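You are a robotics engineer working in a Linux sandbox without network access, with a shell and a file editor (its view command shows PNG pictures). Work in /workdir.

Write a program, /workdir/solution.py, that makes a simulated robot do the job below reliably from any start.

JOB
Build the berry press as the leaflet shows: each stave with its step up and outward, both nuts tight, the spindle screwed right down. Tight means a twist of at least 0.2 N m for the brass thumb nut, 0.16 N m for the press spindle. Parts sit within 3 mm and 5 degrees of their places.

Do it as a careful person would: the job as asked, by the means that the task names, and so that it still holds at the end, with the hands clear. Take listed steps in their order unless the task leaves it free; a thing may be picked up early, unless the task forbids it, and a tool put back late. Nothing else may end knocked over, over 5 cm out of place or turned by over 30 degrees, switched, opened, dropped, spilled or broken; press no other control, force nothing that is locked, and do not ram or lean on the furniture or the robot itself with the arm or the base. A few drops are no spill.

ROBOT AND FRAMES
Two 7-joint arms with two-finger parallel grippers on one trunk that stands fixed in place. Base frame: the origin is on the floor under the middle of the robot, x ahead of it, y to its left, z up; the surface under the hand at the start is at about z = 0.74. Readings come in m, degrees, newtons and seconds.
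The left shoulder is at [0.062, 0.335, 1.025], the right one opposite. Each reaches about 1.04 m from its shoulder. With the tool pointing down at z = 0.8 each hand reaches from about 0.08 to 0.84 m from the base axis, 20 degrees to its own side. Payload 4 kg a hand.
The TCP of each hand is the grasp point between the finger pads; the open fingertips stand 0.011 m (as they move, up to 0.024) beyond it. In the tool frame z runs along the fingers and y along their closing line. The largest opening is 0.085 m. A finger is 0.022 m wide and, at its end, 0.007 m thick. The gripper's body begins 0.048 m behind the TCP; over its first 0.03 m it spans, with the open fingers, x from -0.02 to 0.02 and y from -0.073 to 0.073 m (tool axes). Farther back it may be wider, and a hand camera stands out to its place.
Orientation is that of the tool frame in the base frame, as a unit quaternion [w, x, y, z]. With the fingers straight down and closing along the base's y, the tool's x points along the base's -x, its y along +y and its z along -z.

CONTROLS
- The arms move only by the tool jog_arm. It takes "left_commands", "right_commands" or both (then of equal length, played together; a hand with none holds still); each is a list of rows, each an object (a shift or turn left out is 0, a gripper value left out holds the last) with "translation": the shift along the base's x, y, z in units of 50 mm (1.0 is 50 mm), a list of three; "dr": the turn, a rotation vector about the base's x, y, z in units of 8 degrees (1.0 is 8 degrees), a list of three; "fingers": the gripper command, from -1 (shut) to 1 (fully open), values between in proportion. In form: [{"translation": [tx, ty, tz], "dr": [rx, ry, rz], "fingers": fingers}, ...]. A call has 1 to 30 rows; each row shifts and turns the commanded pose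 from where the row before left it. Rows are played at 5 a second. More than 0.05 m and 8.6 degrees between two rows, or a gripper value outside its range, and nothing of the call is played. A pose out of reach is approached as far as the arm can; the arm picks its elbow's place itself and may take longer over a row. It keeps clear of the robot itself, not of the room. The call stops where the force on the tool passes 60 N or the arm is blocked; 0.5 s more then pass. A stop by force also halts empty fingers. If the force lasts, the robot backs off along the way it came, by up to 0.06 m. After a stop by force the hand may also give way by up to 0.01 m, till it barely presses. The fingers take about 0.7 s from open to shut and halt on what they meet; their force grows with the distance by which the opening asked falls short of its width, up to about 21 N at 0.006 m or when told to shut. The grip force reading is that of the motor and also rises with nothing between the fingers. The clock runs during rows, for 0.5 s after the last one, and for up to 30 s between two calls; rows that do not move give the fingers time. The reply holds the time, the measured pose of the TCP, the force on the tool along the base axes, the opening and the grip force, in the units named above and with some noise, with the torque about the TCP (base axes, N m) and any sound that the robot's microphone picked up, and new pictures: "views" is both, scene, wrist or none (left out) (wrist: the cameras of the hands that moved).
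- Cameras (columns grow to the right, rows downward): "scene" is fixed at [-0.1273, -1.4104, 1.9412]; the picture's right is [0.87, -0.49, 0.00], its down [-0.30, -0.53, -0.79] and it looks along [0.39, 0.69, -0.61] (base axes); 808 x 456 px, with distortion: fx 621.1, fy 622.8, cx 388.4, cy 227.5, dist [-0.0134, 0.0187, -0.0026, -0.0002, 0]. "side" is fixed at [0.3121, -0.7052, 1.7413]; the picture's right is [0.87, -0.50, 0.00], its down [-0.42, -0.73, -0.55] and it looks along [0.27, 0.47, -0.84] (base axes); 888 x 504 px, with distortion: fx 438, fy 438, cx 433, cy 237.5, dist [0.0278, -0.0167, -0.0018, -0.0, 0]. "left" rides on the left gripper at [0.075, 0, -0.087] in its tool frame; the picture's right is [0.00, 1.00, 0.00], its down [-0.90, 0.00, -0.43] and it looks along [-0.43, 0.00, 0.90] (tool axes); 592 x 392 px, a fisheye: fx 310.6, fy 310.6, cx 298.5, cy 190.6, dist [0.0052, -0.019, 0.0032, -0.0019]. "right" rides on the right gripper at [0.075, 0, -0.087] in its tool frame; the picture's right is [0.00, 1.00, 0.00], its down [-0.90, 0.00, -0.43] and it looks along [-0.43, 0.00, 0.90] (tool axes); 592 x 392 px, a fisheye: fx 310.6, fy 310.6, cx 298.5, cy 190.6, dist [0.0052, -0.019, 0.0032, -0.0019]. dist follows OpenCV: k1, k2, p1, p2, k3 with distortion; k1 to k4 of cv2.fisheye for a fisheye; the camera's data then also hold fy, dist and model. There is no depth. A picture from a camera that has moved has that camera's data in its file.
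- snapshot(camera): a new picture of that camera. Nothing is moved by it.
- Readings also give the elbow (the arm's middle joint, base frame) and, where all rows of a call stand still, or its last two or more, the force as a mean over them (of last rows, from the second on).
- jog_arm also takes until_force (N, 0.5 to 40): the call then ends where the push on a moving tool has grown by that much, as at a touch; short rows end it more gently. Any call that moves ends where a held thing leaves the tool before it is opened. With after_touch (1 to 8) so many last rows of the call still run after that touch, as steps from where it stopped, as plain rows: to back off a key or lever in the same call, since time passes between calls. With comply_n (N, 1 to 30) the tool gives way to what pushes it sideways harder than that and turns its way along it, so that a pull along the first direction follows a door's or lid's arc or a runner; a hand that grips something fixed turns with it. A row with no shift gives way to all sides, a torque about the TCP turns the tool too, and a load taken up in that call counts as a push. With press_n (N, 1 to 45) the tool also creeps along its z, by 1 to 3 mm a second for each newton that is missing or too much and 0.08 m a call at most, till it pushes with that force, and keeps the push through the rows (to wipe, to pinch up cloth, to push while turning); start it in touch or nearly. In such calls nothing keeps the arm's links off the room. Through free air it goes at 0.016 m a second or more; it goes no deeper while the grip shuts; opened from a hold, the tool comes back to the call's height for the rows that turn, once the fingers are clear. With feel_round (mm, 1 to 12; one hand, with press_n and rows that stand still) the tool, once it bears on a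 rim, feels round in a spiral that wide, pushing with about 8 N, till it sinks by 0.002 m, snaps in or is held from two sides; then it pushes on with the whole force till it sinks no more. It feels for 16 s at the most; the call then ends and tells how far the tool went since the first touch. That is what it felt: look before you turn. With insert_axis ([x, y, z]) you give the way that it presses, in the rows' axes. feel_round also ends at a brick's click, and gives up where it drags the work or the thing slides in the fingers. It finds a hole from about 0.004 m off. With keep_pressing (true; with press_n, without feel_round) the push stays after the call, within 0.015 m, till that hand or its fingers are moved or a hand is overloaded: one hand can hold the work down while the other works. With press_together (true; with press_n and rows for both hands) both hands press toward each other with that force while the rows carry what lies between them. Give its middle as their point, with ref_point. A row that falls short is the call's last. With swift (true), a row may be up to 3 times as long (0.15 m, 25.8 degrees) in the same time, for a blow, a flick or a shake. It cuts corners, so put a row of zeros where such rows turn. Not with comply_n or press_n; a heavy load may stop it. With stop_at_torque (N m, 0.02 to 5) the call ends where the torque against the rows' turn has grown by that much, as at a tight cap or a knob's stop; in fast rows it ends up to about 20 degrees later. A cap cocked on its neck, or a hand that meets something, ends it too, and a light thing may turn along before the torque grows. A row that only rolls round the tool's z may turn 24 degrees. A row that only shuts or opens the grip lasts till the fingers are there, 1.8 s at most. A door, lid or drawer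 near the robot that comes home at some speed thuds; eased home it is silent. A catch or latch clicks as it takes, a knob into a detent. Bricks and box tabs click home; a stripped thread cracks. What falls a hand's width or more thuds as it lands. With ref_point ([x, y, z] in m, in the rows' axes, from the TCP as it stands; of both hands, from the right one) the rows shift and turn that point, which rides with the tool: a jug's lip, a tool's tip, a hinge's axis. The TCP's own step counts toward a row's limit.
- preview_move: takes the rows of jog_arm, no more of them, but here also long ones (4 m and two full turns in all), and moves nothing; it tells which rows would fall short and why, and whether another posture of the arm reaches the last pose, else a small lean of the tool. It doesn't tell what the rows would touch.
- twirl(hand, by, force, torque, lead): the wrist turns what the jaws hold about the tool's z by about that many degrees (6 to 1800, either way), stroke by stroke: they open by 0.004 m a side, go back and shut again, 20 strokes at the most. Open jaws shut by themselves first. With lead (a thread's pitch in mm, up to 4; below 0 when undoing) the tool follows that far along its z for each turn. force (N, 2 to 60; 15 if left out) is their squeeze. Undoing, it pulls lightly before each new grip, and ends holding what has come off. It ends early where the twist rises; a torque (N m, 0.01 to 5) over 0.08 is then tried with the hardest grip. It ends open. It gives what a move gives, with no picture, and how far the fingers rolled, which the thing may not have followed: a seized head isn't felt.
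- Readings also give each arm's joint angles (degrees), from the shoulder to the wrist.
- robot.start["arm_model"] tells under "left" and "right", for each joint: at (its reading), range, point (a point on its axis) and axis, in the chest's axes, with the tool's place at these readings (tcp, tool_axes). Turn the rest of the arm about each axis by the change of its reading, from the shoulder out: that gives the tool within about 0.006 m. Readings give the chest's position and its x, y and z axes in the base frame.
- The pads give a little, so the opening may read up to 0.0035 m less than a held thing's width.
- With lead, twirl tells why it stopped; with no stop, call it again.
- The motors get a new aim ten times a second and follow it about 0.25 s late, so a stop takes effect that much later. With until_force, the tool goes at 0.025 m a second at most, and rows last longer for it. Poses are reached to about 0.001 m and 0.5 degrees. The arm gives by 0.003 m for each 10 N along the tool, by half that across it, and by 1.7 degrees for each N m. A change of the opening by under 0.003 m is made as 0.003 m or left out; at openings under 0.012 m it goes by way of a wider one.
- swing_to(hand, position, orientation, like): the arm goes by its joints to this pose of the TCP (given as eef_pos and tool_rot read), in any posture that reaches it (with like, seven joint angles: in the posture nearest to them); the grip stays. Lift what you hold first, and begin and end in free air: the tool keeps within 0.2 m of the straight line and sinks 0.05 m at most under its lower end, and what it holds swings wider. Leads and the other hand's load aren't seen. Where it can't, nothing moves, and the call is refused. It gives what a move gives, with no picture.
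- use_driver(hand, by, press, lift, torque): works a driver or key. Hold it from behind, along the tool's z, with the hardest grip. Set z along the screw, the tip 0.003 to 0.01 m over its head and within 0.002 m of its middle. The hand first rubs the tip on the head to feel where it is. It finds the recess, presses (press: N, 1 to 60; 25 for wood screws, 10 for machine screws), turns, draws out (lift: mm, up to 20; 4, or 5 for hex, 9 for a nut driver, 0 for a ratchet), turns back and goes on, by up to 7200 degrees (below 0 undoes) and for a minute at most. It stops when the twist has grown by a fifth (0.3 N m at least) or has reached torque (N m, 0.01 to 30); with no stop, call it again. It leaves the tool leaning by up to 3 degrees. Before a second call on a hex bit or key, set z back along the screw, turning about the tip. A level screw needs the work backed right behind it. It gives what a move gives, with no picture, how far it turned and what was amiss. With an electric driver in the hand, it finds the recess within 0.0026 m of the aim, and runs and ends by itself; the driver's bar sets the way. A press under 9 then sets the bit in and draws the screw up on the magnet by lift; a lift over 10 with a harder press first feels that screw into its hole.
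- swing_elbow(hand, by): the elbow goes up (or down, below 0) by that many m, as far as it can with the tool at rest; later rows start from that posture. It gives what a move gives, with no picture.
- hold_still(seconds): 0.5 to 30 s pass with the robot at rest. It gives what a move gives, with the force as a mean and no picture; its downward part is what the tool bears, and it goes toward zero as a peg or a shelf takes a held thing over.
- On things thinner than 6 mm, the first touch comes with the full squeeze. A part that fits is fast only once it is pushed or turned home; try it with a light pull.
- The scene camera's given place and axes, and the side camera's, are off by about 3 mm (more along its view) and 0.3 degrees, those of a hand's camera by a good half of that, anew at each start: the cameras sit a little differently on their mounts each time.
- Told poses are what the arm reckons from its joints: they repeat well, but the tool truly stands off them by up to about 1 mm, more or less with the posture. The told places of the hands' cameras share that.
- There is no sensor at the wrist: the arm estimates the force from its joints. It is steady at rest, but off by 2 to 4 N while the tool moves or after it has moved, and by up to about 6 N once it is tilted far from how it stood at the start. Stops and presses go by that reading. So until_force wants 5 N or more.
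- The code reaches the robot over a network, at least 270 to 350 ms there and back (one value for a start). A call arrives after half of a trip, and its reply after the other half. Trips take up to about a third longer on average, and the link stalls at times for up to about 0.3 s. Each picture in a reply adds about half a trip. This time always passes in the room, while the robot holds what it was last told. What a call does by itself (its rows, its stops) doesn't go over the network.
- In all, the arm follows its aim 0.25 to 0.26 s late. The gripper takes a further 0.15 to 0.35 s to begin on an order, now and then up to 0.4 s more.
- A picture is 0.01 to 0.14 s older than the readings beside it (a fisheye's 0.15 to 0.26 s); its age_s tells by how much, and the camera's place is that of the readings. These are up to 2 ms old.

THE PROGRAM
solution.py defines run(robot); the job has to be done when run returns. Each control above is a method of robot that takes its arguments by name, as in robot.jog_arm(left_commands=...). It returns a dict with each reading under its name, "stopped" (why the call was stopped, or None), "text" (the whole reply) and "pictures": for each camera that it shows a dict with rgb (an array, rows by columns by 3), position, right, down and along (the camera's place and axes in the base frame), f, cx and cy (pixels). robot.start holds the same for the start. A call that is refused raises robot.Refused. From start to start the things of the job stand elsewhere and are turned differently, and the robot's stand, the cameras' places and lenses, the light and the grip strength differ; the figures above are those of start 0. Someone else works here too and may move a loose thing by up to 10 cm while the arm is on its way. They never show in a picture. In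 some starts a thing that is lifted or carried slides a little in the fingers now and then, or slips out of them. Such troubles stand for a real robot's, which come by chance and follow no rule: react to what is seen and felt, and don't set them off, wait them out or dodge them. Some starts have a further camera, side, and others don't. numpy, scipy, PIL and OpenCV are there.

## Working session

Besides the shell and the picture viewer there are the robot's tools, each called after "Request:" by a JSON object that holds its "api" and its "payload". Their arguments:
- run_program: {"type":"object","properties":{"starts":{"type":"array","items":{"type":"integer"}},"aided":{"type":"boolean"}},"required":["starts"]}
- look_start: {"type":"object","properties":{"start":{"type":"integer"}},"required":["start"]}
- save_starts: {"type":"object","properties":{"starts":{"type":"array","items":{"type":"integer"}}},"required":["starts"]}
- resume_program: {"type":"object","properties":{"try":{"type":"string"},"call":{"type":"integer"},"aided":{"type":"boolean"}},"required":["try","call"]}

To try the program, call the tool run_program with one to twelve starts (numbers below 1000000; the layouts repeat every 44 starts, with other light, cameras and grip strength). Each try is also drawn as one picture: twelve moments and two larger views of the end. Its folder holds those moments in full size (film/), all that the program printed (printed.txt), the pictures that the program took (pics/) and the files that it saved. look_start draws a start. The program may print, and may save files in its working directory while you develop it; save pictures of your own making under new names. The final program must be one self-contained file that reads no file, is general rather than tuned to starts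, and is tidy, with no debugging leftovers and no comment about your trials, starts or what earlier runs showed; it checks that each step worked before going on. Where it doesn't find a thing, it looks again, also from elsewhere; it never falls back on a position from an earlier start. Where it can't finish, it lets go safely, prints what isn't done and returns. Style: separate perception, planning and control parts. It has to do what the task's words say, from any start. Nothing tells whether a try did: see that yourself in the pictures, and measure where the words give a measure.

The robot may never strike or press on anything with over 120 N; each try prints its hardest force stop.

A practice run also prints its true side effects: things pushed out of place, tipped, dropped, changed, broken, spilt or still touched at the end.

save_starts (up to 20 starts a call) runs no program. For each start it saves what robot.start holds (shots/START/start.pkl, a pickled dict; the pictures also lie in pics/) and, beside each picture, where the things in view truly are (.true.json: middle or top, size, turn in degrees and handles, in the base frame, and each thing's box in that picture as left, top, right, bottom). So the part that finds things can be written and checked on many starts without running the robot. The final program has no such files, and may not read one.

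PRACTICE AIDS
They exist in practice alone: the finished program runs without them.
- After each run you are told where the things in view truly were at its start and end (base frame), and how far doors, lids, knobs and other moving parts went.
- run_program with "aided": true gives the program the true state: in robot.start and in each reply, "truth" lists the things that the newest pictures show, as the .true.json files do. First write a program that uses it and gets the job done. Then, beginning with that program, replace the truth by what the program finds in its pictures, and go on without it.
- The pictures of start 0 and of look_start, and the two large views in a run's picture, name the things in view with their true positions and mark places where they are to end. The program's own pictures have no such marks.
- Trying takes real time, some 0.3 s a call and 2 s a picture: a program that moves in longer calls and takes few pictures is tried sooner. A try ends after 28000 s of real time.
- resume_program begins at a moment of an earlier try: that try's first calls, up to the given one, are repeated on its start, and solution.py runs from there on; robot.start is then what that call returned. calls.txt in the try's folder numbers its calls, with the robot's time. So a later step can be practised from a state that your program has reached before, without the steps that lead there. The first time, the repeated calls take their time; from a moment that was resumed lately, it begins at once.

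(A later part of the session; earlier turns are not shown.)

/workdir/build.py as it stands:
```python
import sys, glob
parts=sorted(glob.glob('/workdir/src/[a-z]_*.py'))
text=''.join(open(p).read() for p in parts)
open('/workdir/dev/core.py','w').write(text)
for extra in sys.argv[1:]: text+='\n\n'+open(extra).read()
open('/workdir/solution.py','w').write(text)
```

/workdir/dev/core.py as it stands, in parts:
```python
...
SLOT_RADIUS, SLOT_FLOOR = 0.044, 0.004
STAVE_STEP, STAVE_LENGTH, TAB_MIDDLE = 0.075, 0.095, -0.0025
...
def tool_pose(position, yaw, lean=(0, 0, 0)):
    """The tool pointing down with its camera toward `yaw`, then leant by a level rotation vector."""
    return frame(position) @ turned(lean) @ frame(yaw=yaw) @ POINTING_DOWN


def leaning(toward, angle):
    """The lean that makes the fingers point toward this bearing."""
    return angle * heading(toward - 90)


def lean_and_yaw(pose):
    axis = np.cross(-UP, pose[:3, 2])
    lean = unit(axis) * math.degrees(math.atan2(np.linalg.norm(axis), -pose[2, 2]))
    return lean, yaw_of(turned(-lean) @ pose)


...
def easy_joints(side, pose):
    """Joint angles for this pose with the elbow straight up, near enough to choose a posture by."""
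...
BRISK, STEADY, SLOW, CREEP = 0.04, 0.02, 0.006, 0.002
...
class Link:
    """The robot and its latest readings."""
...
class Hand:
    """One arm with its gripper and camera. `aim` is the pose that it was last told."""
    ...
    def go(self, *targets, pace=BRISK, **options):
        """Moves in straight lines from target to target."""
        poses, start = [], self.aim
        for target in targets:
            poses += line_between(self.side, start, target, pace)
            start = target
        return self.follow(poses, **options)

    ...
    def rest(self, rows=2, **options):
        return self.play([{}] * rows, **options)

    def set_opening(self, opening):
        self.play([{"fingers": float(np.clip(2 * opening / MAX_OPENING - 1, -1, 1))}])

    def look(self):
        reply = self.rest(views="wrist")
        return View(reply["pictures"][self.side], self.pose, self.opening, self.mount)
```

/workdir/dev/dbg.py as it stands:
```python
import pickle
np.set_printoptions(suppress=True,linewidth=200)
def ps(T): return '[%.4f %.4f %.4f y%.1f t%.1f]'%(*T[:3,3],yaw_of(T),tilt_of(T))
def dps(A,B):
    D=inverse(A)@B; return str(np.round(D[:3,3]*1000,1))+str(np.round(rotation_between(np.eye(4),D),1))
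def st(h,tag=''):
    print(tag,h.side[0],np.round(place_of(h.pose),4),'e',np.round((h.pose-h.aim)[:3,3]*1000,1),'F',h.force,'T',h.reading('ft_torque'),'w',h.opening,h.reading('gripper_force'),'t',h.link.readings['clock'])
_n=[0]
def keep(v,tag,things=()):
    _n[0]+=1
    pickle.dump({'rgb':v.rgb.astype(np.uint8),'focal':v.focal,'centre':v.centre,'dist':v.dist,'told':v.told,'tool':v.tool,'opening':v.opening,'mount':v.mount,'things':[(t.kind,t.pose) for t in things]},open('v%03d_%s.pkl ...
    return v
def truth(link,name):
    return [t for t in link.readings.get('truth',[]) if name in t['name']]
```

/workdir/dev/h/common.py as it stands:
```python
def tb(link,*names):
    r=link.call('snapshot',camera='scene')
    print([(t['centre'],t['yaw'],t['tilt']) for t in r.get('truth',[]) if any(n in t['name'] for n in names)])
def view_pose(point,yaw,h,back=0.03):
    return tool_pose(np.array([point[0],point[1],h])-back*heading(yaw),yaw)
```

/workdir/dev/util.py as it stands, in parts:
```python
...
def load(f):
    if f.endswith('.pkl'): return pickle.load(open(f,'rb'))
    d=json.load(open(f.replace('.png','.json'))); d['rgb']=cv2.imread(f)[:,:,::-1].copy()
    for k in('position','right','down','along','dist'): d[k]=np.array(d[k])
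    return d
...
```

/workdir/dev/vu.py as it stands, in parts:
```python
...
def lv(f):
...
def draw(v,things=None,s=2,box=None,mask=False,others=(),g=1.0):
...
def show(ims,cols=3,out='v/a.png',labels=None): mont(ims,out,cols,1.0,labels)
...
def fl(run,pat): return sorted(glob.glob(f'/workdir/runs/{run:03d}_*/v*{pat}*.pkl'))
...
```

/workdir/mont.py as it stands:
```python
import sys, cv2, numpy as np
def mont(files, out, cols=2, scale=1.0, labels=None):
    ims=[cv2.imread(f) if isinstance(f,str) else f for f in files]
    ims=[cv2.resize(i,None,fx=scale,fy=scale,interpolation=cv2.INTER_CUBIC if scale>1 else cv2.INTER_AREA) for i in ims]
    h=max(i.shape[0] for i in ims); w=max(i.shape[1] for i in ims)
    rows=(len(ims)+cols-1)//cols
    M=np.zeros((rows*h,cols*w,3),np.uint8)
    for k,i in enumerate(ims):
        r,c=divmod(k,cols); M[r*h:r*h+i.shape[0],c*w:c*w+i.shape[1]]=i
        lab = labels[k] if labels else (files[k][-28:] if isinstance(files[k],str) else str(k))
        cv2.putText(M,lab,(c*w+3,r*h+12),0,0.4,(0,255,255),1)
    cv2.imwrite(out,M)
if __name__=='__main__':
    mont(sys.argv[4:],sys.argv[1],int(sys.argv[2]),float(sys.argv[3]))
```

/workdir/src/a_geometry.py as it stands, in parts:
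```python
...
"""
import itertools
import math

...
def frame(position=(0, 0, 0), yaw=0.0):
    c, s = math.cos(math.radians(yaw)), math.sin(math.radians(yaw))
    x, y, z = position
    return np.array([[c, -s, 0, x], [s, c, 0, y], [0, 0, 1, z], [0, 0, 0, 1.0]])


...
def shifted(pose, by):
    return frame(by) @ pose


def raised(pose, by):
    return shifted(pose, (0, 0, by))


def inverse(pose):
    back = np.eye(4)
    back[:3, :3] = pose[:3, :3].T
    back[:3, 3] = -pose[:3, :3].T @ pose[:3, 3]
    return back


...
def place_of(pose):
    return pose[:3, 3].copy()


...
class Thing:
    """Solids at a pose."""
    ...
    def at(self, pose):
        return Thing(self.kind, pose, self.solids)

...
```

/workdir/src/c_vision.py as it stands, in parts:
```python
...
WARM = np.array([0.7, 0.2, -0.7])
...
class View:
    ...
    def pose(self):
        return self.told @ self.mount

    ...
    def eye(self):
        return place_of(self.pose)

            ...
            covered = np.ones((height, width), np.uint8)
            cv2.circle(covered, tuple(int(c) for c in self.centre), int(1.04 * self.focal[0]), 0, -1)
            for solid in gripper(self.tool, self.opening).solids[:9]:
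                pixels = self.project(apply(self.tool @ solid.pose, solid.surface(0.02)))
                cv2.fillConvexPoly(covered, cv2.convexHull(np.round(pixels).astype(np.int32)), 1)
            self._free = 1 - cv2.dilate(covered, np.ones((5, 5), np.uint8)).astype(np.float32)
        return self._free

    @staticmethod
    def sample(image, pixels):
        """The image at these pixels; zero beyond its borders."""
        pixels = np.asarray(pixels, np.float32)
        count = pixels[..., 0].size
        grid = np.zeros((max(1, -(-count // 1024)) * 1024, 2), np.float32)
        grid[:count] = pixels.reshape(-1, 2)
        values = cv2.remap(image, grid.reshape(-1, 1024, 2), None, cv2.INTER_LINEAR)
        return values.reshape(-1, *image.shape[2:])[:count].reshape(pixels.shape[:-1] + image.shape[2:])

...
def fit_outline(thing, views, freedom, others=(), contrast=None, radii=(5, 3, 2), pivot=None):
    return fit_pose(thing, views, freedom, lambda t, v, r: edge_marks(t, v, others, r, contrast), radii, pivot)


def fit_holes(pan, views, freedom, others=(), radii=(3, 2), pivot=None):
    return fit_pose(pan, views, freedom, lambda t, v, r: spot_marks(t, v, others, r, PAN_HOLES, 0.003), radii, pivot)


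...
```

Request:
{"api": "resume_program", "payload": {"try": "012_start5", "call": 92, "aided": true}}

```text
start 5: the program ran to its end; ended at 318 s after 49 calls; force stops 0; side effects: none; picture: runs/013_start5/film.png
truly, at the start (base frame, m): press base middle [0.576, 0.033, 0.836], turned -92.0 degrees; juice pan middle [0.543, 0.297, 0.755], turned -95.0 degrees; basket stave middle [0.564, -0.144, 0.792], turned -96.0 degrees; basket stave middle [0.559, -0.186, 0.792], turned -96.0 degrees; basket stave middle [0.555, -0.228, 0.792], turned -96.0 degrees; basket stave middle [0.55, -0.269, 0.792], turned -96.0 degrees; basket stave middle [0.546, -0.311, 0.792], turned -96.0 degrees; basket stave middle [0.616, -0.15, 0.792], turned -96.0 degrees; basket stave middle [0.611, -0.192, 0.792], turned -96.0 degrees; basket stave middle [0.607, -0.233, 0.792], turned -96.0 degrees; basket stave middle [0.602, -0.275, 0.792], turned -96.0 degrees; basket stave middle [0.597, -0.317, 0.792], turned -96.0 degrees; green hoop middle [0.598, 0.473, 0.748], turned 63.0 degrees; press stamp middle [0.378, 0.372, 0.788], turned -66.0 degrees; press post middle [0.424, 0.212, 0.802], turned -5.0 degrees; press post middle [0.414, 0.455, 0.802], turned 87.0 degrees
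truly, at the end (base frame, m): press base middle [0.51, 0.037, 0.836], turned -81.0 degrees; juice pan middle [0.494, 0.035, 0.783], turned -81.0 degrees; basket stave middle [0.554, 0.042, 0.82], turned 99.0 degrees; basket stave middle [0.549, 0.018, 0.82], turned 63.0 degrees; basket stave middle [0.548, 0.064, 0.834], turned 139.0 degrees; basket stave middle [0.55, -0.27, 0.792], turned -96.0 degrees; basket stave middle [0.545, -0.311, 0.792], turned -96.0 degrees; basket stave middle [0.615, -0.15, 0.792], turned -96.0 degrees; basket stave middle [0.61, -0.191, 0.792], turned -96.0 degrees; basket stave middle [0.606, -0.233, 0.792], turned -96.0 degrees; basket stave middle [0.601, -0.275, 0.792], turned -96.0 degrees; basket stave middle [0.597, -0.317, 0.792], turned -96.0 degrees; green hoop middle [0.598, 0.473, 0.748], turned 63.0 degrees; press stamp middle [0.378, 0.372, 0.788], turned -66.0 degrees; press post middle [0.424, 0.212, 0.802], turned -5.0 degrees; press post middle [0.414, 0.455, 0.802], turned 87.0 degrees
49, 1.0509]
left_tool_rot: [0.002, 0.965, 0.262, -0.003]
left_wrist_force: [0.2, 0.6, -0.8]
left_mean force: [-0.07, 0.84, -1.18]
left_ft_torque: [-0.12, -0.13, 0.05]
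left_grip_width: 0.0853
left_gripper_force: 0.0
left_joint angles: [-10.6, -5.1, 14.8, 110.4, 1.2, 74.9, -5.4]
left_elbow: [0.024, 0.329, 1.4438]
right_eef_pos: [0.5463, 0.0187, 0.8734]
right_to
now [ 1.6 -1.5 -0.6][-0.3 -0.4 -0.2]
 r [0.5463 0.0187 0.8734] e [0. 0. 0.] F [-0.4  0.4  0.8] T [0.01, 0.03, 0.0] w 0.0068 42.5 t 263.8
pan [0.  0.6 0. ][ 0.   0.  -0.4] 1.0 60
None None
at r [ 0.5564 -0.2275  0.8459] e [ 0.4 -0.5 -0.8] F [-1.6  1.2  2.2] T [-0.29, -0.08, 0.14] w 0.0189 0.0 t 276.8
grip r [ 0.5566 -0.2275  0.846 ] e [ 0.6 -0.5 -0.7] F [-1.7  1.3  2.3] T [-0.32, -0.07, 0.13] w 0.0068 42.3 t 279.4
None None
up r [ 0.5566 -0.227   1.0467] e [ 0.6 -0.  -0. ] F [ 0.9  2.7 -2.4] T [-0.38, 0.26, -0.11] w 0.0068 42.9 t 283.2
None
over r [0.5378 0.0671 0.897 ] e [ 0.8 -0.6 -0.2] F [2.3 1.3 1.6] T [-0.13, 0.43, 0.04] w 0.0068 42.6 t 288.4
pan [-0.3 -0.5  0. ][ 0.   0.  -0.1] 1.0 50
stave [ 0.2 -1.4  0. ][-0.8 -0.1 -0. ] 0.25217391304347825 115
now [-0.1 -2.8 23.8][-0.9 -0.2  0.3]
now [ 0.1 -1.6 19.2][-0.3 -0.  -0.2]
stopped in row 5 (right hand): the force on the tool changed by as much as was asked; the commanded pose now lies on the row's line, as far along as the tool got
now [ 0.5 -1.8 17.5][-0.3 -0.  -0.2]
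 r [0.5385 0.0676 0.8907] e [0. 0. 0.] F [0.1 0.7 1.5] T [-0.05, 0.17, 0.02] w 0.0068 42.3 t 293.0
None clock: 310.5
left_eef_pos: [0.2994, 0.449, 1.0509]
left_tool_rot: [0.002, 0.965, 0.262, -0.003]
left_wrist_force: [-1.4, 0.5, -1.7]
left_mean force: [-1.3, 0.39, -0.57]
left_ft_torque: [-0.15, -0.33, 0.0]
left_grip_width: 0.0853
left_gripper_force: 0.1
left_joint angles: [-10.6, -5.1, 14.8, 110.4, 1.2, 74.9, -5.4]
left_elbow: [0.024, 0.329, 1.4441]
right_eef_pos: [0.5378, 0.0668, 0.8902]
right_too
now [ 0.8 -1.5 17.1][-0.1 -0.8 -1. ]
 r [0.5378 0.0668 0.8902] e [0. 0. 0.] F [0.1 1.8 7.1] T [0.17, -0.07, -0.04] w 0.0068 42.6 t 310.5
pan [-0.4 -0.6  0. ][ 0.  0. -0.] 1.0 48
[([0.51, 0.037, 0.836], -81.0, 0), ([0.494, 0.035, 0.783], -81.0, 0), ([0.554, 0.042, 0.82], 99.0, 4), ([0.549, 0.018, 0.82], 63.0, 0), ([0.548, 0.064, 0.834], 139.0, 13), ([0.55, -0.27, 0.792], -96.0, 0), ([0.545, -0.311, 0.792], -96.0, 0), ([0.615, -0.15, 0.792], -96.0, 0), ([0.61, -0.191, 0.792], -96.0, 0), ([0.606, -0.233, 0.792], -96.0, 0), ([0.601, -0.275, 0.792], -96.0, 0), ([0.597, -0.317, 0.792], -96.0, 0)]
```

```bash
cd /workdir && grep -v "^left_\|^right_\|^$" runs/013_start5/printed.txt | cut -c1-200 | head -42; cd dev && cat > t.py <<'EOF'
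from vu import *
ims=[]
for f in fl(13,'fit'):
    v=lv(f); ims.append(draw(v,[],s=4,box=(220,130,380,290)))
for f in fl(13,'fit'):
    v=lv(f); ims.append(draw(v,s=4,box=(220,130,380,290)))
for f in fl(13,'out'):
    v=lv(f); ims.append(draw(v,[],s=2,box=(140,40,460,360)))
show(ims,3)
EOF
python3 t.py
```

```text
None None
at r [ 0.5646 -0.1437  0.8461] e [-0.3  0.4 -0.9] F [0.  1.9 0.1] T [-0.23, 0.04, 0.02] w 0.0183 0.0 t 202.9
grip r [ 0.5646 -0.1436  0.8459] e [-0.3  0.5 -1.1] F [0.1 1.9 0.1] T [-0.24, 0.04, 0.03] w 0.0068 42.2 t 205.7
None None
up r [ 0.5643 -0.1439  1.0461] e [-0.6  0.2 -0.9] F [0.3 1.  1.8] T [-0.17, 0.19, -0.04] w 0.0068 42.0 t 209.4
None
over r [0.5503 0.0461 0.8957] e [ 0.5  0.6 -1.1] F [0.3 0.7 0.8] T [-0.07, 0.12, 0.04] w 0.0068 42.3 t 216.0
pan [0.1 0.2 0. ][0. 0. 0.] 1.0 72
stave [-2.   0.6  0.9][1.  1.1 0.4] 0.7981651376146789 109
now [-1.7  1.2 23.3][0.9 1.1 0.1]
now [-0.9  1.1 18.7][0.1 0.3 0.2]
stopped in row 12 (right hand): the force on the tool changed by as much as was asked; the commanded pose now lies on the row's line, as far along as the tool got
now [-0.2  0.3  1.1][0.1 0.3 0.2]
 r [0.5499 0.0465 0.873 ] e [0. 0. 0.] F [0.1 1.1 2.2] T [-0.25, 0.1, 0.03] w 0.0068 43.2 t 222.2
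pan [0.3 0.2 0. ][0.  0.  0.1] 1.0 72
None None
at r [ 0.5594 -0.1853  0.8461] e [-1.   0.2 -0.4] F [2.5 1.6 3.1] T [-0.22, 0.49, 0.08] w 0.0189 0.0 t 239.4
grip r [ 0.5599 -0.1853  0.8464] e [-0.5  0.2 -0.1] F [3.7 1.4 2.7] T [-0.24, 0.4, 0.06] w 0.0071 42.8 t 242.1
None None
up r [ 0.559  -0.186   1.0473] e [-1.4 -0.5  0.8] F [ 0.8 -0.2  0.6] T [0.07, 0.18, 0.01] w 0.0068 42.2 t 245.8
None
over r [0.5453 0.0204 0.8976] e [-0.4  0.4 -0.2] F [-0.2  0.4  0. ] T [0.01, 0.14, -0.06] w 0.0068 42.5 t 251.4
pan [-0.3 -0.   0. ][ 0.   0.  -0.1] 1.0 64
stave [-0.   0.1 -0.1][-0.  0.  0.] 0.12173913043478261 115
now [-0.8 -0.5 23.4][-0.3  0.1 -0. ]
now [-0.9 -0.4 19.4][-0.3  0.1 -0. ]
stopped in row 5 (right hand): the force on the tool changed by as much as was asked; the commanded pose now lies on the row's line, as far along as the tool got
now [-0.6  0.3 17.3][-0.3  0.1 -0. ]
 r [0.5459 0.0208 0.8913] e [0. 0. 0.] F [-2.1  0.1  0.6] T [-0.09, -0.13, -0.1] w 0.0068 42.5 t 255.9
stopped in row 4 (right hand): it sank and bears again, or is held from two sides; the commanded pose is now the measured one clock: 263.8
now [ 1.6 -1.5 -0.6][-0.3 -0.4 -0.2]
 r [0.5463 0.0187 0.8734] e [0. 0. 0.] F [-0.4  0.4  0.8] T [0.01, 0.03, 0.0] w 0.0068 42.5 t 263.8
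pan [0.  0.6 0. ][ 0.   0.  -0.4] 1.0 60
None None
at r [ 0.5564 -0.2275  0.8459] e [ 0.4 -0.5 -0.8] F [-1.6  1.2  2.2] T [-0.29, -0.08, 0.14] w 0.0189 0.0 t 276.8
grip r [ 0.5566 -0.2275  0.846 ] e [ 0.6 -0.5 -0.7] F [-1.7  1.3  2.3] T [-0.32, -0.07, 0.13] w 0.0068 42.3 t 279.4
None None
up r [ 0.5566 -0.227   1.0467] e [ 0.6 -0.  -0. ] F [ 0.9  2.7 -2.4] T [-0.38, 0.26, -0.11] w 0.0068 42.9 t 283.2
None
over r [0.5378 0.0671 0.897 ] e [ 0.8 -0.6 -0.2] F [2.3 1.3 1.6] T [-0.13, 0.43, 0.04] w 0.0068 42.6 t 288.4
pan [-0.3 -0.5  0. ][ 0.   0.  -0.1] 1.0 50
stave [ 0.2 -1.4  0. ][-0.8 -0.1 -0. ] 0.25217391304347825 115
```

View /workdir/v/a.png

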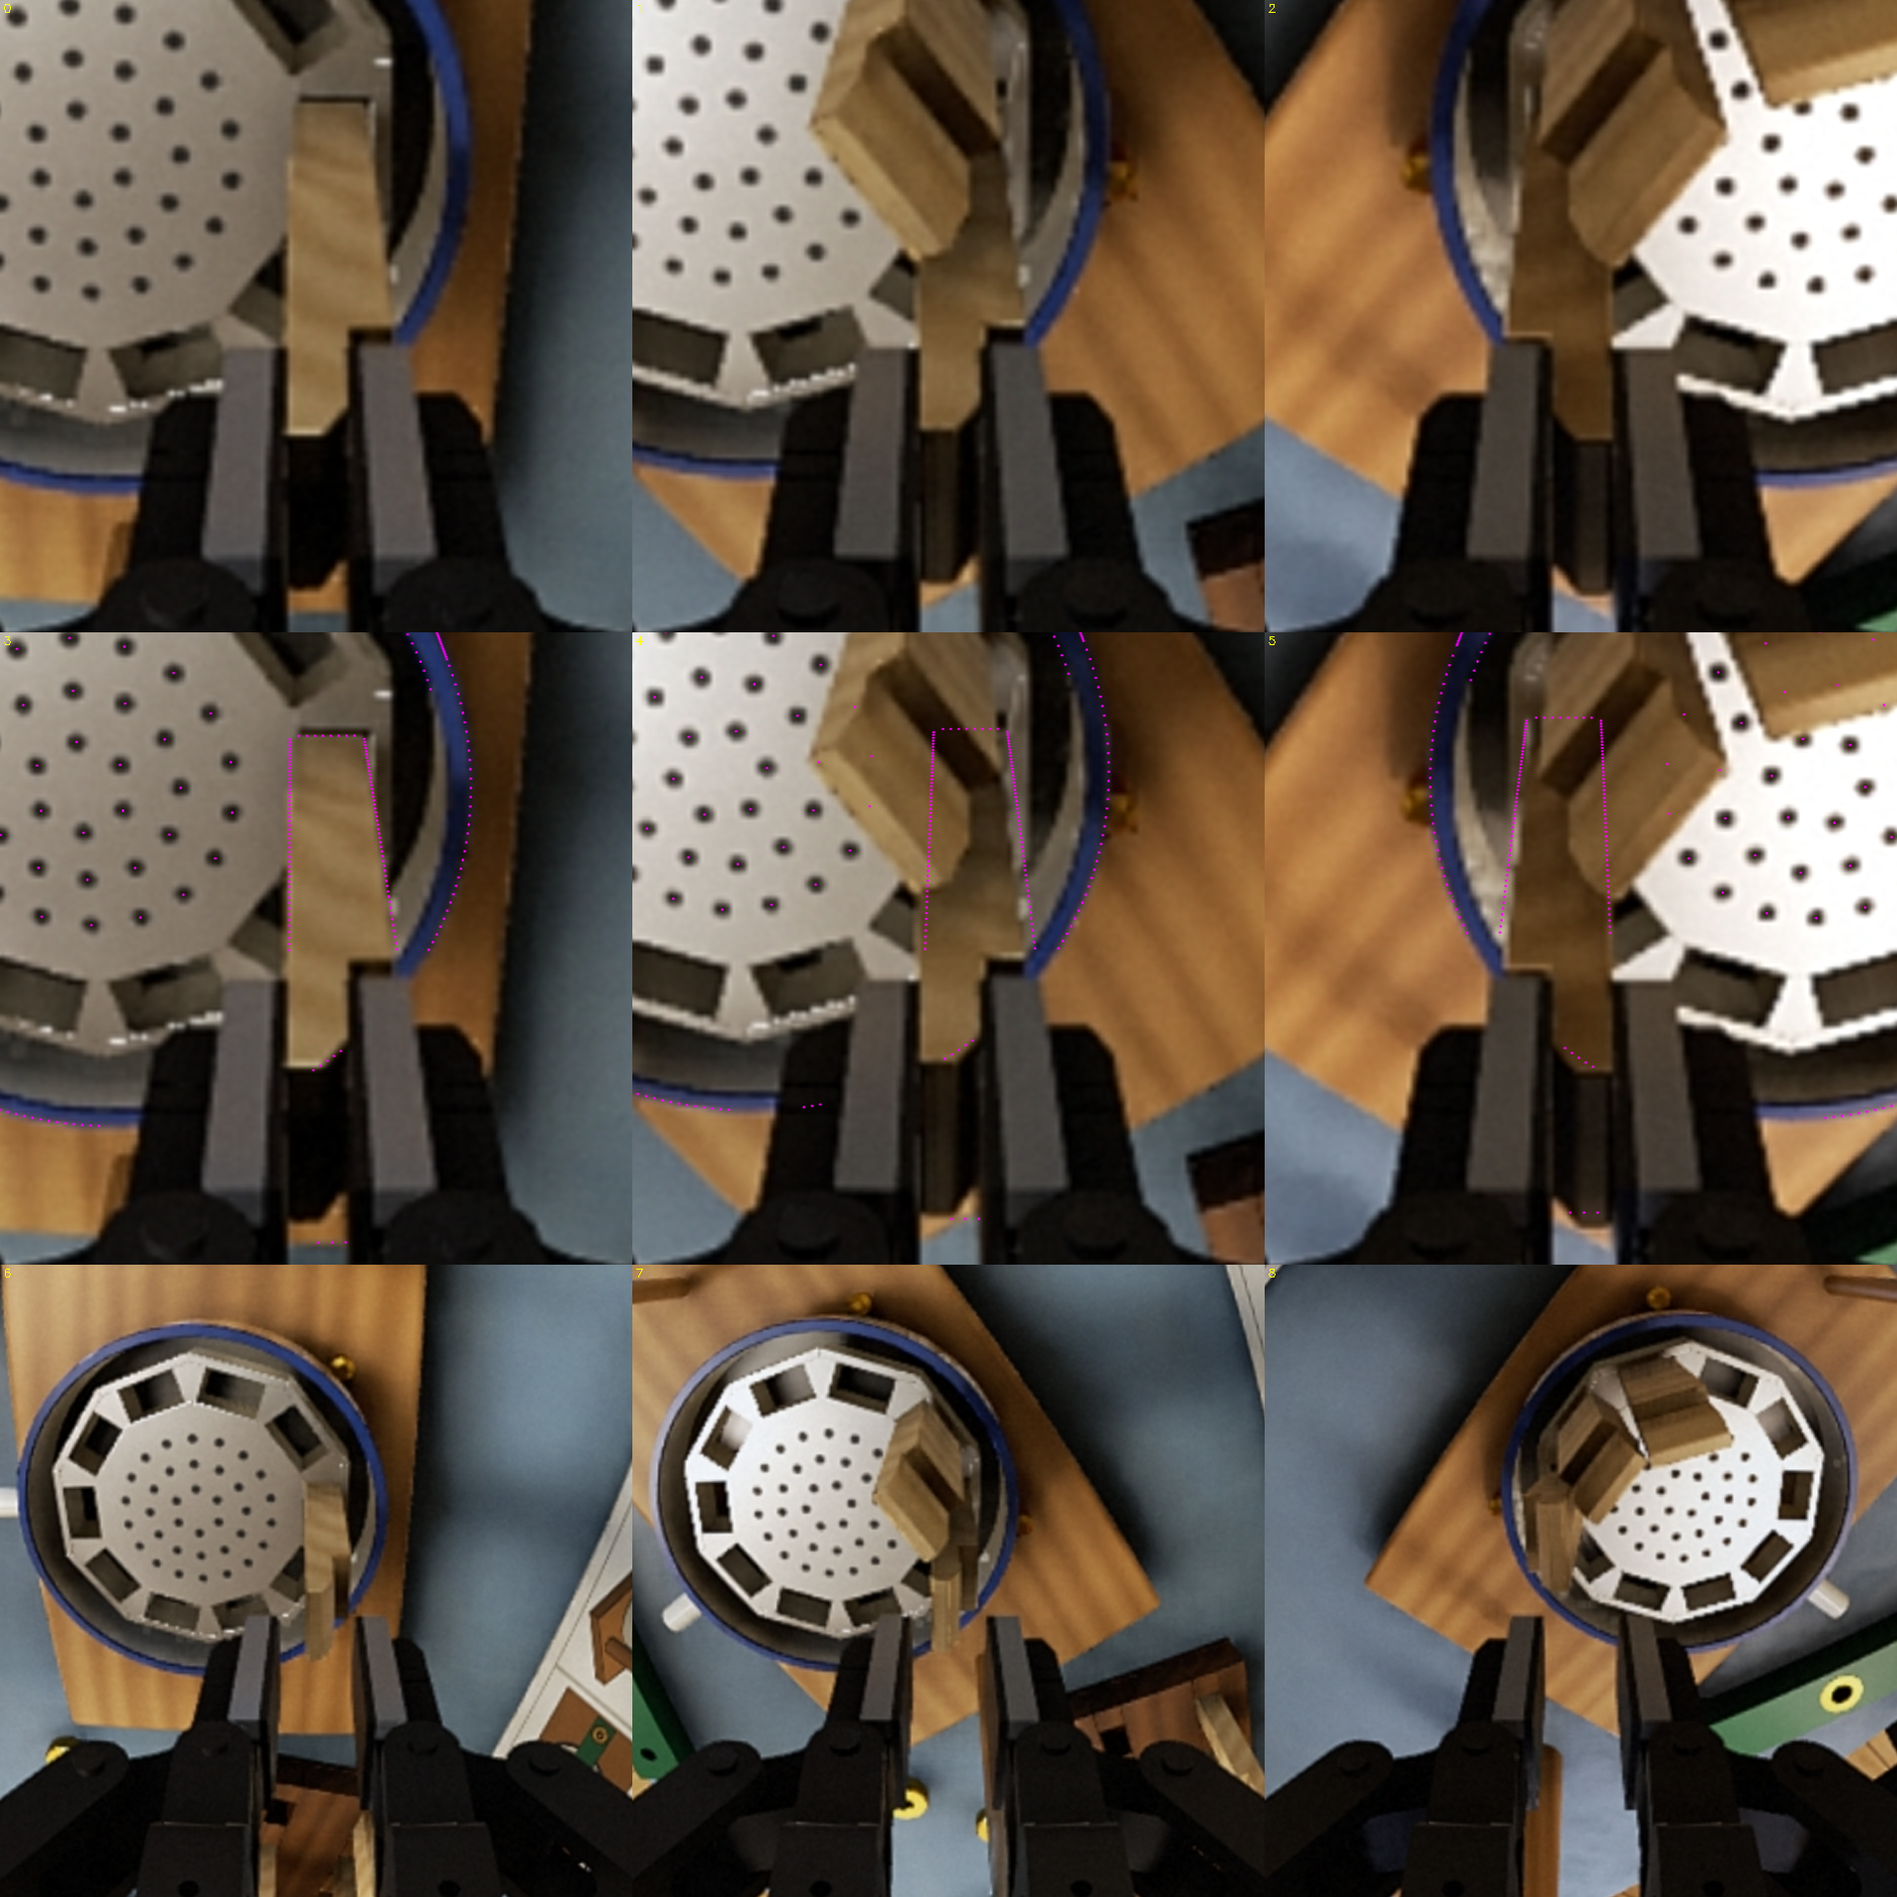

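```bash
cd /workdir && python3 - <<'EOF'
import re
p='src/c_vision.py'; s=open(p).read()
s=s.replace('''    @staticmethod
    def sample(image, pixels):''','''    def unmasked(self):
        """The same view, with the fingers' region counted as well."""
        view = copy.copy(self)
        view._free = np.ones(self.rgb.shape[:2], np.float32)
        return view

    @staticmethod
    def sample(image, pixels):''')
open(p,'w').write(s)
p='src/a_geometry.py'; s=open(p).read()
s=s.replace("import itertools\n","import copy\nimport itertools\n")
open(p,'w').write(s)
EOF
grep -n "" runs/013_start5/calls.txt | sed -n 92,112p; cat > dev/h/p6.py <<'EOF'
def run(robot):
    link=Link(robot); L,R=Hand(link,'left'),Hand(link,'right')
    S=pickle.load(open('/workdir/runs/012_start5/state.pkl','rb')); R.mount=S['mountR']; L.mount=S['mountL']; base=Thing('base',S['base']); pan=Thing('pan',S['pan'])
    staves=[Thing('stave',p) for p in S['staves']]; rack=Thing('rack',S['rack'])
    s=staves[0]; k=5; goal=pan.pose@frame(yaw=36*k)@frame((SLOT_RADIUS,0,SLOT_FLOOR))
    grips=[tool_pose((TAB_MIDDLE,0,0.078+0.0238),y) for y in (90,-90)]
    grip=min(grips,key=lambda g:max(abs(easy_joints('right',p@g)[6]) for p in (s.pose,goal)))
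    g=s.pose@grip
    R.set_opening(0.018)
    print(R.go(raised(R.aim,0.99-R.aim[2,3]),raised(g,0.99-g[2,3]),raised(g,0.03)),R.go(g,pace=SLOW)); st(R,'at')
    R.set_opening(0); R.rest(2); st(R,'grip')
    held=inverse(R.pose)@s.pose; held[1,3]=inverse(grip)[1,3]
    print(R.go(raised(g,0.03),pace=SLOW),R.go(raised(g,0.12),shifted(g,(-0.2,-0.0,0.12)))); st(R,'up')
    v=keep(R.look(),'hand',[s.at(R.pose@held)])
    f=fit_outline(s.at(R.pose@held),[v],(0.001,0.001,0.0005,1.5,2,0.3),pivot=R.pose@frame((0,0,0.015)),contrast=WARM); print('stave',dps(R.pose@held,f.pose),f.support,f.count)
    held=inverse(R.pose)@f.pose
    keep(v,'fit',[s.at(f.pose)])
    # side look
    foot=place_of(f.pose)
    L.go(tool_pose(foot+(0.0,0.11,0.06),90,leaning(-90,45))@np.eye(4)) if 0 else None
    L.go(tool_pose(foot+(0.0,0.15,0.04),0,leaning(-90,60)))
    keep(L.look(),'side',[s.at(f.pose)])
    L.go(tool_pose((0.3,0.45,1.05),30))
    g=goal@inverse(held)
    print(R.go(raised(R.aim,1.055-R.aim[2,3]),raised(g,1.055-g[2,3]),raised(g,0.024))); st(R,'over')
    v=keep(R.look(),'over',[s.at(R.pose@held),pan])
    fp=fit_holes(pan,[v],(0.003,0.003,0,0,0,2),others=[s.at(R.pose@held)]); print('pan',dps(pan.pose,fp.pose),fp.support,fp.count)
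    f=fit_outline(s.at(R.pose@held),[v],(0.001,0.001,0.0005,1.5,2,0.3),pivot=R.pose@frame((0,0,0.015)),contrast=WARM); print('stave',dps(R.pose@held,f.pose),f.support,f.count)
    goal=fp.pose@frame(yaw=36*k)@frame((SLOT_RADIUS,0,SLOT_FLOOR))
    rng=np.random.default_rng(1); log=[]
    for n in range(40):
        off=rng.uniform(-0.0017,0.0017,2)
        g=goal@frame((*off,0))@inverse(held)
        R.go(raised(R.aim,g[2,3]+0.026-R.aim[2,3]),raised(g,0.026),raised(g,0.0195),pace=SLOW); a=inverse(goal)@R.pose@held
        R.go(raised(g,0.012),pace=CREEP,until_force=6); b=inverse(goal)@R.pose@held
        log.append((*a[:3,3]*1000,*b[:3,3]*1000))
        if n%10==9:
            R.go(raised(R.aim,g[2,3]+0.026-R.aim[2,3]),pace=SLOW)
            v=keep(R.look(),'over',[s.at(R.pose@held),pan])
            fp=fit_holes(pan,[v],(0.003,0.003,0,0,0,2),others=[s.at(R.pose@held)]); print('pan',dps(pan.pose,fp.pose),fp.support,fp.count)
            f=fit_outline(s.at(R.pose@held),[v],(0.001,0.001,0.0005,1.5,2,0.3),pivot=R.pose@frame((0,0,0.015)),contrast=WARM); print('stave',dps(R.pose@held,f.pose),f.support,f.count)
            goal=fp.pose@frame(yaw=36*k)@frame((SLOT_RADIUS,0,SLOT_FLOOR))
    np.save('log.npy',log)
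EOF
python3 build.py dev/dbg.py dev/h/common.py dev/h/p6.py
```

```text
92:92 193.1 s jog_arm
93:93 194.7 s jog_arm
94:94 201.1 s jog_arm
95:95 202.9 s jog_arm
96:96 204.5 s jog_arm
97:97 205.7 s jog_arm
98:98 207.6 s jog_arm
99:99 209.4 s jog_arm
100:100 216.0 s jog_arm
101:101 217.2 s jog_arm
102:102 218.9 s jog_arm
103:103 222.2 s jog_arm
104:104 223.4 s jog_arm
105:105 225.0 s jog_arm
106:106 226.8 s jog_arm
107:107 228.1 s jog_arm
108:108 229.8 s jog_arm
109:109 236.6 s jog_arm
110:110 237.6 s jog_arm
111:111 239.4 s jog_arm
112:112 240.8 s jog_arm
```

Request:
{"api": "resume_program", "payload": {"try": "012_start5", "call": 92}}

```text
start 5: the program ran to its end; ended at 384 s after 102 calls; force stops 0; side effects: bp stave1 is still touched; picture: runs/014_start5/film.png
truly, at the start (base frame, m): press base middle [0.576, 0.033, 0.836], turned -92.0 degrees; juice pan middle [0.543, 0.297, 0.755], turned -95.0 degrees; basket stave middle [0.564, -0.144, 0.792], turned -96.0 degrees; basket stave middle [0.559, -0.186, 0.792], turned -96.0 degrees; basket stave middle [0.555, -0.228, 0.792], turned -96.0 degrees; basket stave middle [0.55, -0.269, 0.792], turned -96.0 degrees; basket stave middle [0.546, -0.311, 0.792], turned -96.0 degrees; basket stave middle [0.616, -0.15, 0.792], turned -96.0 degrees; basket stave middle [0.611, -0.192, 0.792], turned -96.0 degrees; basket stave middle [0.607, -0.233, 0.792], turned -96.0 degrees; basket stave middle [0.602, -0.275, 0.792], turned -96.0 degrees; basket stave middle [0.597, -0.317, 0.792], turned -96.0 degrees; green hoop middle [0.598, 0.473, 0.748], turned 63.0 degrees; press stamp middle [0.378, 0.372, 0.788], turned -66.0 degrees; press post middle [0.424, 0.212, 0.802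], turned -5.0 degrees; press post middle [0.414, 0.455, 0.802], turned 87.0 degrees
truly, at the end (base frame, m): press base middle [0.51, 0.037, 0.836], turned -81.0 degrees; juice pan middle [0.492, 0.036, 0.783], turned -80.0 degrees; basket stave middle [0.548, 0.049, 0.845], turned 101.0 degrees; basket stave middle [0.559, -0.186, 0.792], turned -96.0 degrees; basket stave middle [0.555, -0.228, 0.792], turned -96.0 degrees; basket stave middle [0.55, -0.269, 0.792], turned -96.0 degrees; basket stave middle [0.546, -0.311, 0.792], turned -96.0 degrees; basket stave middle [0.616, -0.15, 0.792], turned -96.0 degrees; basket stave middle [0.611, -0.192, 0.792], turned -96.0 degrees; basket stave middle [0.607, -0.233, 0.792], turned -96.0 degrees; basket stave middle [0.602, -0.275, 0.792], turned -96.0 degrees; basket stave middle [0.597, -0.317, 0.792], turned -96.0 degrees; green hoop middle [0.598, 0.473, 0.748], turned 63.0 degrees; press stamp middle [0.378, 0.372, 0.788], turned -66.0 degrees; press post middle [0.424, 0.212, 0.802], turned -5.0 degrees; press post middle [0.414, 0.455, 0.802], turned 87.0 degrees
None None
at r [ 0.5646 -0.1437  0.8461] e [-0.3  0.4 -0.9] F [0.  1.9 0.1] T [-0.23, 0.04, 0.02] w 0.0183 0.0 t 202.9
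grip r [ 0.5646 -0.1436  0.8459] e [-0.3  0.5 -1.1] F [0.1 1.9 0.1] T [-0.24, 0.04, 0.03] w 0.0068 42.2 t 205.7
None None
up r [ 0.3644 -0.1439  0.966 ] e [-0.5  0.2 -1. ] F [ 1.8 -0.4  2.1] T [0.06, 0.29, -0.03] w 0.0068 42.5 t 210.1
stave [ 0.5 -0.9 -0. ][-0.6  0.7 -0. ] 0.9646017699115044 113
None
over r [0.548  0.0459 0.8961] e [-0.1  0.9 -0.7] F [0.1 1.8 3.1] T [-0.21, 0.09, -0.02] w 0.0068 41.9 t 227.7
pan [-0.  0.  0.][ 0.  0. -0.] 1.0 72
stave [-2.7  1.7 -0. ][ 1.1  0.9 -0. ] 0.6633663366336634 101
pan [ 2.2 -0.8  0. ][0.  0.  0.4] 1.0 72
stave [-1.6  2.   0.2][ 1.7 -0.5  0. ] 0.918918918918919 111
pan [ 2.3 -0.7  0. ][0.  0.  0.5] 1.0 72
stave [-2.9  1.4  0.1][1.3 1.1 0. ] 0.6767676767676768 99
pan [ 2.3 -1.3  0. ][0.  0.  0.8] 1.0 72
stave [-3.   2.1  0.2][ 1.7  1.  -0. ] 0.7575757575757576 99
pan [ 2.2 -1.3  0. ][0.  0.  0.9] 1.0 72
stave [-2.7  0.8 -0.1][ 0.5  1.  -0. ] 0.66 100
```

```bash
cd /workdir/dev && cat > t.py <<'EOF'
from vu import *
print(np.round(np.load('runs/014_start5/log.npy'),1))
ims=[]
for f in fl(14,'fit')+fl(14,'over')[:2]:
    v=lv(f); ims.append(draw(v,s=6,box=(255,140,345,290)))
im=draw(lv(fl(14,'side')[0]),[],s=3,box=(206,30,386,330)); ims.append(im)
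show(ims,4)
EOF
python3 t.py
```

```text
[[-0.7  3.2 18.3 -0.4  3.2 18.3]
 [-1.6  0.7 18.8 -1.2  1.1 18. ]
 [-0.7 -0.1 19.6 -0.5 -0.3 18.1]
 [ 0.2 -0.2 19.4  0.2 -0.9 11.8]
 [-0.4 -1.1 19.5 -0.  -0.8 11.9]
 [-0.   0.2 19.3 -0.5 -0.2 11.1]
 [-1.8  0.9 19.1 -0.6  0.7 12.2]
 [-1.5  0.1 18.8 -0.8  0.5 12. ]
 [-1.9  0.3 19.1 -0.8 -0.1 12.3]
 [-1.5 -0.4 19.6 -1.1 -0.2 11.9]
 [ 0.1 -0.3 19.5  1.2 -0.9 12.1]
 [-1.   1.6 18.8 -0.3  2.  18.3]
 [ 1.2  0.6 19.3  1.5  0.7 17.7]
 [-1.1 -1.  18.4 -0.2 -0.6 17.9]
 [-1.7  0.7 18.8 -1.5  1.1 18.1]
 [-0.3 -1.6 19.1  0.2 -1.7 18. ]
 [-0.2  1.8 19.2 -0.1  2.1 18. ]
 [ 0.4  0.3 19.   0.8  0.7 18. ]
 [-1.9 -0.1 19.5 -1.7  0.4 18.1]
 [ 0.  -2.2 19.   0.2 -1.9 18.2]
 [ 0.1  1.4 18.7  0.1  1.6 18.2]
 [-0.1 -0.5 19.  -0.  -0.3 18.3]
 [ 1.6 -0.6 19.   1.8 -0.3 11.6]
 [ 0.6  0.2 18.7  1.5 -0.2 11.5]
 [-0.7  0.8 18.9 -0.2  1.1 18. ]
 [ 0.5  0.3 19.3  1.4 -0.2 11.8]
 [-1.2  0.4 19.9 -1.   0.7 18.1]
 [-2.  -1.3 18.9 -1.7 -1.1 18.2]
 [ 1.5  0.4 18.8  2.   0.2 12. ]
 [ 1.7 -1.2 18.8  1.9 -0.6 12. ]
 [-0.6 -2.3 19.5 -0.2 -2.3 18.1]
 [-0.5  0.8 18.8 -0.2  1.  18. ]
 [ 1.2 -0.6 20.1  1.8 -0.6 12. ]
 [-1.   0.2 19.3 -0.7  0.6 18.1]
 [ 1.3  0.4 19.1  1.3  1.  17.7]
 [-2.  -0.4 18.8 -1.4  0.  18.1]
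 [ 0.9 -0.2 19.1  1.7 -0.8 11.4]
 [-0.4 -2.2 18.8  0.2 -1.8 18. ]
 [ 1.3  1.5 19.   1.6  1.8 17.7]
 [ 0.2  1.  19.8  0.4  1.1 18.1]]
```

View /workdir/v/a.png

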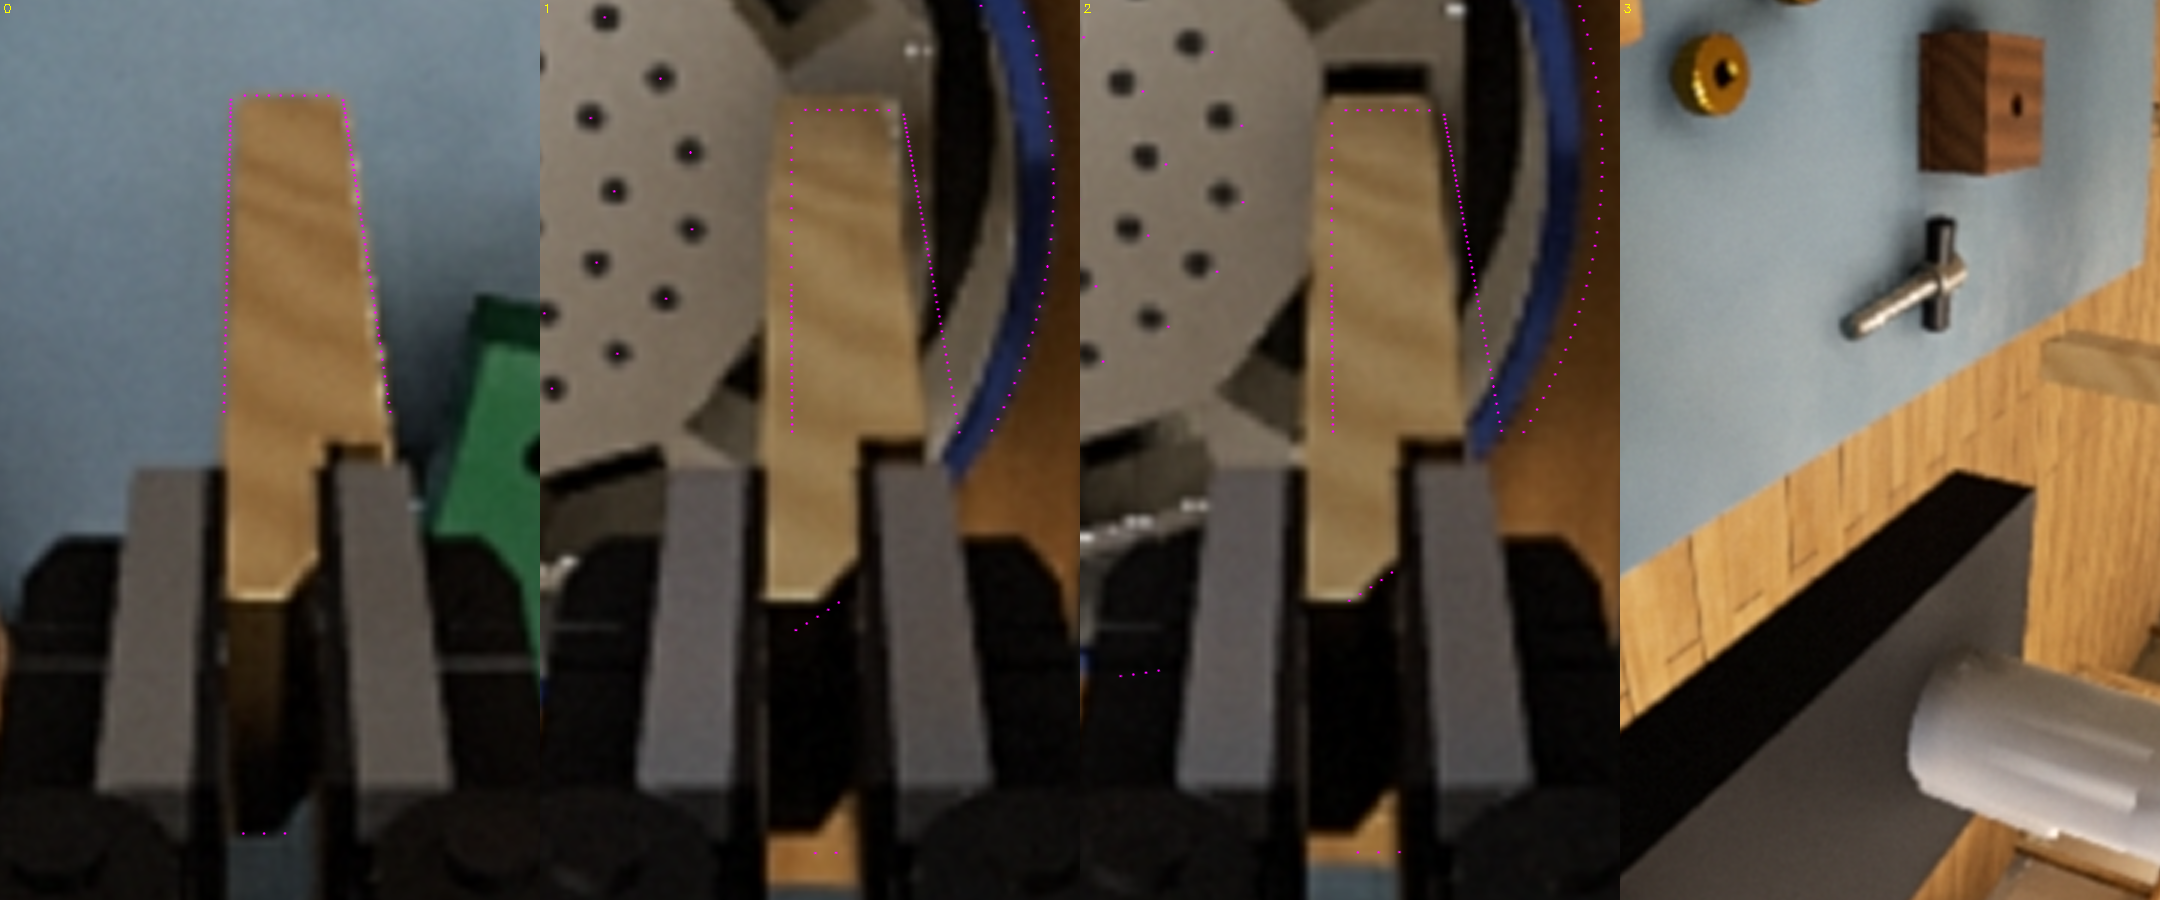

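```bash
cd /workdir/dev && cat > t.py <<'EOF'
from vu import *
A=None
for f in fl(12,'cal')+fl(12,'rack')+fl(13,'over')+fl(14,'fit')+fl(14,'over'):
    v=lv(f); M=inverse(v.tool)@v.told
    A=M if A is None else A
    print(f[-22:],dps(A,M),round(lean_and_yaw(v.tool)[1]),np.round(M[:3,3]*1000,1))
import json
print(open(sorted(glob.glob('runs/014_start5/pics/*right.json'))[0]).read())
EOF
python3 t.py
```

```text
12_start5/v004_cal.pkl [0. 0. 0.][0. 0. 0.] -80 [ 74.5   0.9 -87.1]
12_start5/v005_cal.pkl [-1.8  0.5  0. ][ 0.1 -0.1 -0.1] 10 [ 74.1  -0.9 -87.3]
12_start5/v006_cal.pkl [-1.8 -1.1 -1. ][ 0.2 -0.1 -0.1] 100 [ 76.   -1.  -87.5]
2_start5/v007_rack.pkl [ 0.4 -0.1 -0.2][ 0.1 -0.1 -0.1] -96 [ 74.7   1.2 -87.2]
2_start5/v008_rack.pkl [-1.3  0.7  0.3][ 0.1 -0.1  0.1] -6 [ 73.8  -0.4 -87.2]
2_start5/v009_rack.pkl [-2.3 -0.9 -0.4][ 0.1 -0.1 -0. ] 84 [ 75.5  -1.5 -87.1]
3_start5/v001_over.pkl [-2.  -1.2 -0.8][ 0.1 -0.1 -0.1] 100 [ 75.9  -1.1 -87.3]
3_start5/v005_over.pkl [-1.9 -0.4 -0.2][ 0.1 -0.1 -0. ] 63 [ 75.   -1.  -87.1]
3_start5/v009_over.pkl [-0.4  0.7  0.3][ 0.1 -0.2 -0.1] -45 [ 73.7   0.4 -87.1]
14_start5/v002_fit.pkl [ 0.4 -0.1 -0.3][ 0.  -0.1 -0. ] -96 [ 74.7   1.3 -87.3]
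4_start5/v004_over.pkl [-1.5 -1.6 -0.7][ 0.  -0.2  0. ] 100 [ 76.3  -0.7 -87.1]
4_start5/v005_over.pkl [-1.8 -1.2 -0.5][ 0.2 -0.1  0.1] 100 [ 75.9  -1.  -87.1]
4_start5/v006_over.pkl [-2.  -1.  -0.8][ 0.1 -0.   0.1] 100 [ 75.8  -1.2 -87.5]
4_start5/v007_over.pkl [-2.2 -1.3 -0.8][ 0.2 -0.1 -0.1] 100 [ 76.   -1.4 -87.3]
4_start5/v008_over.pkl [-1.8 -1.  -0.7][ 0.1 -0.   0. ] 101 [ 75.7  -1.  -87.3]
{"position": [0.5852, -0.2132, 1.048], "right": [0.9944, -0.1056, 0.003], "down": [-0.0965, -0.8966, 0.4321], "along": [-0.0429, -0.43, -0.9018], "f": 310.6, "cx": 298.5, "cy": 190.6, "fy": 310.6, "dist": [0.0052, -0.019, 0.0032, -0.0019], "model": "fisheye", "age_s": 0.227}
```

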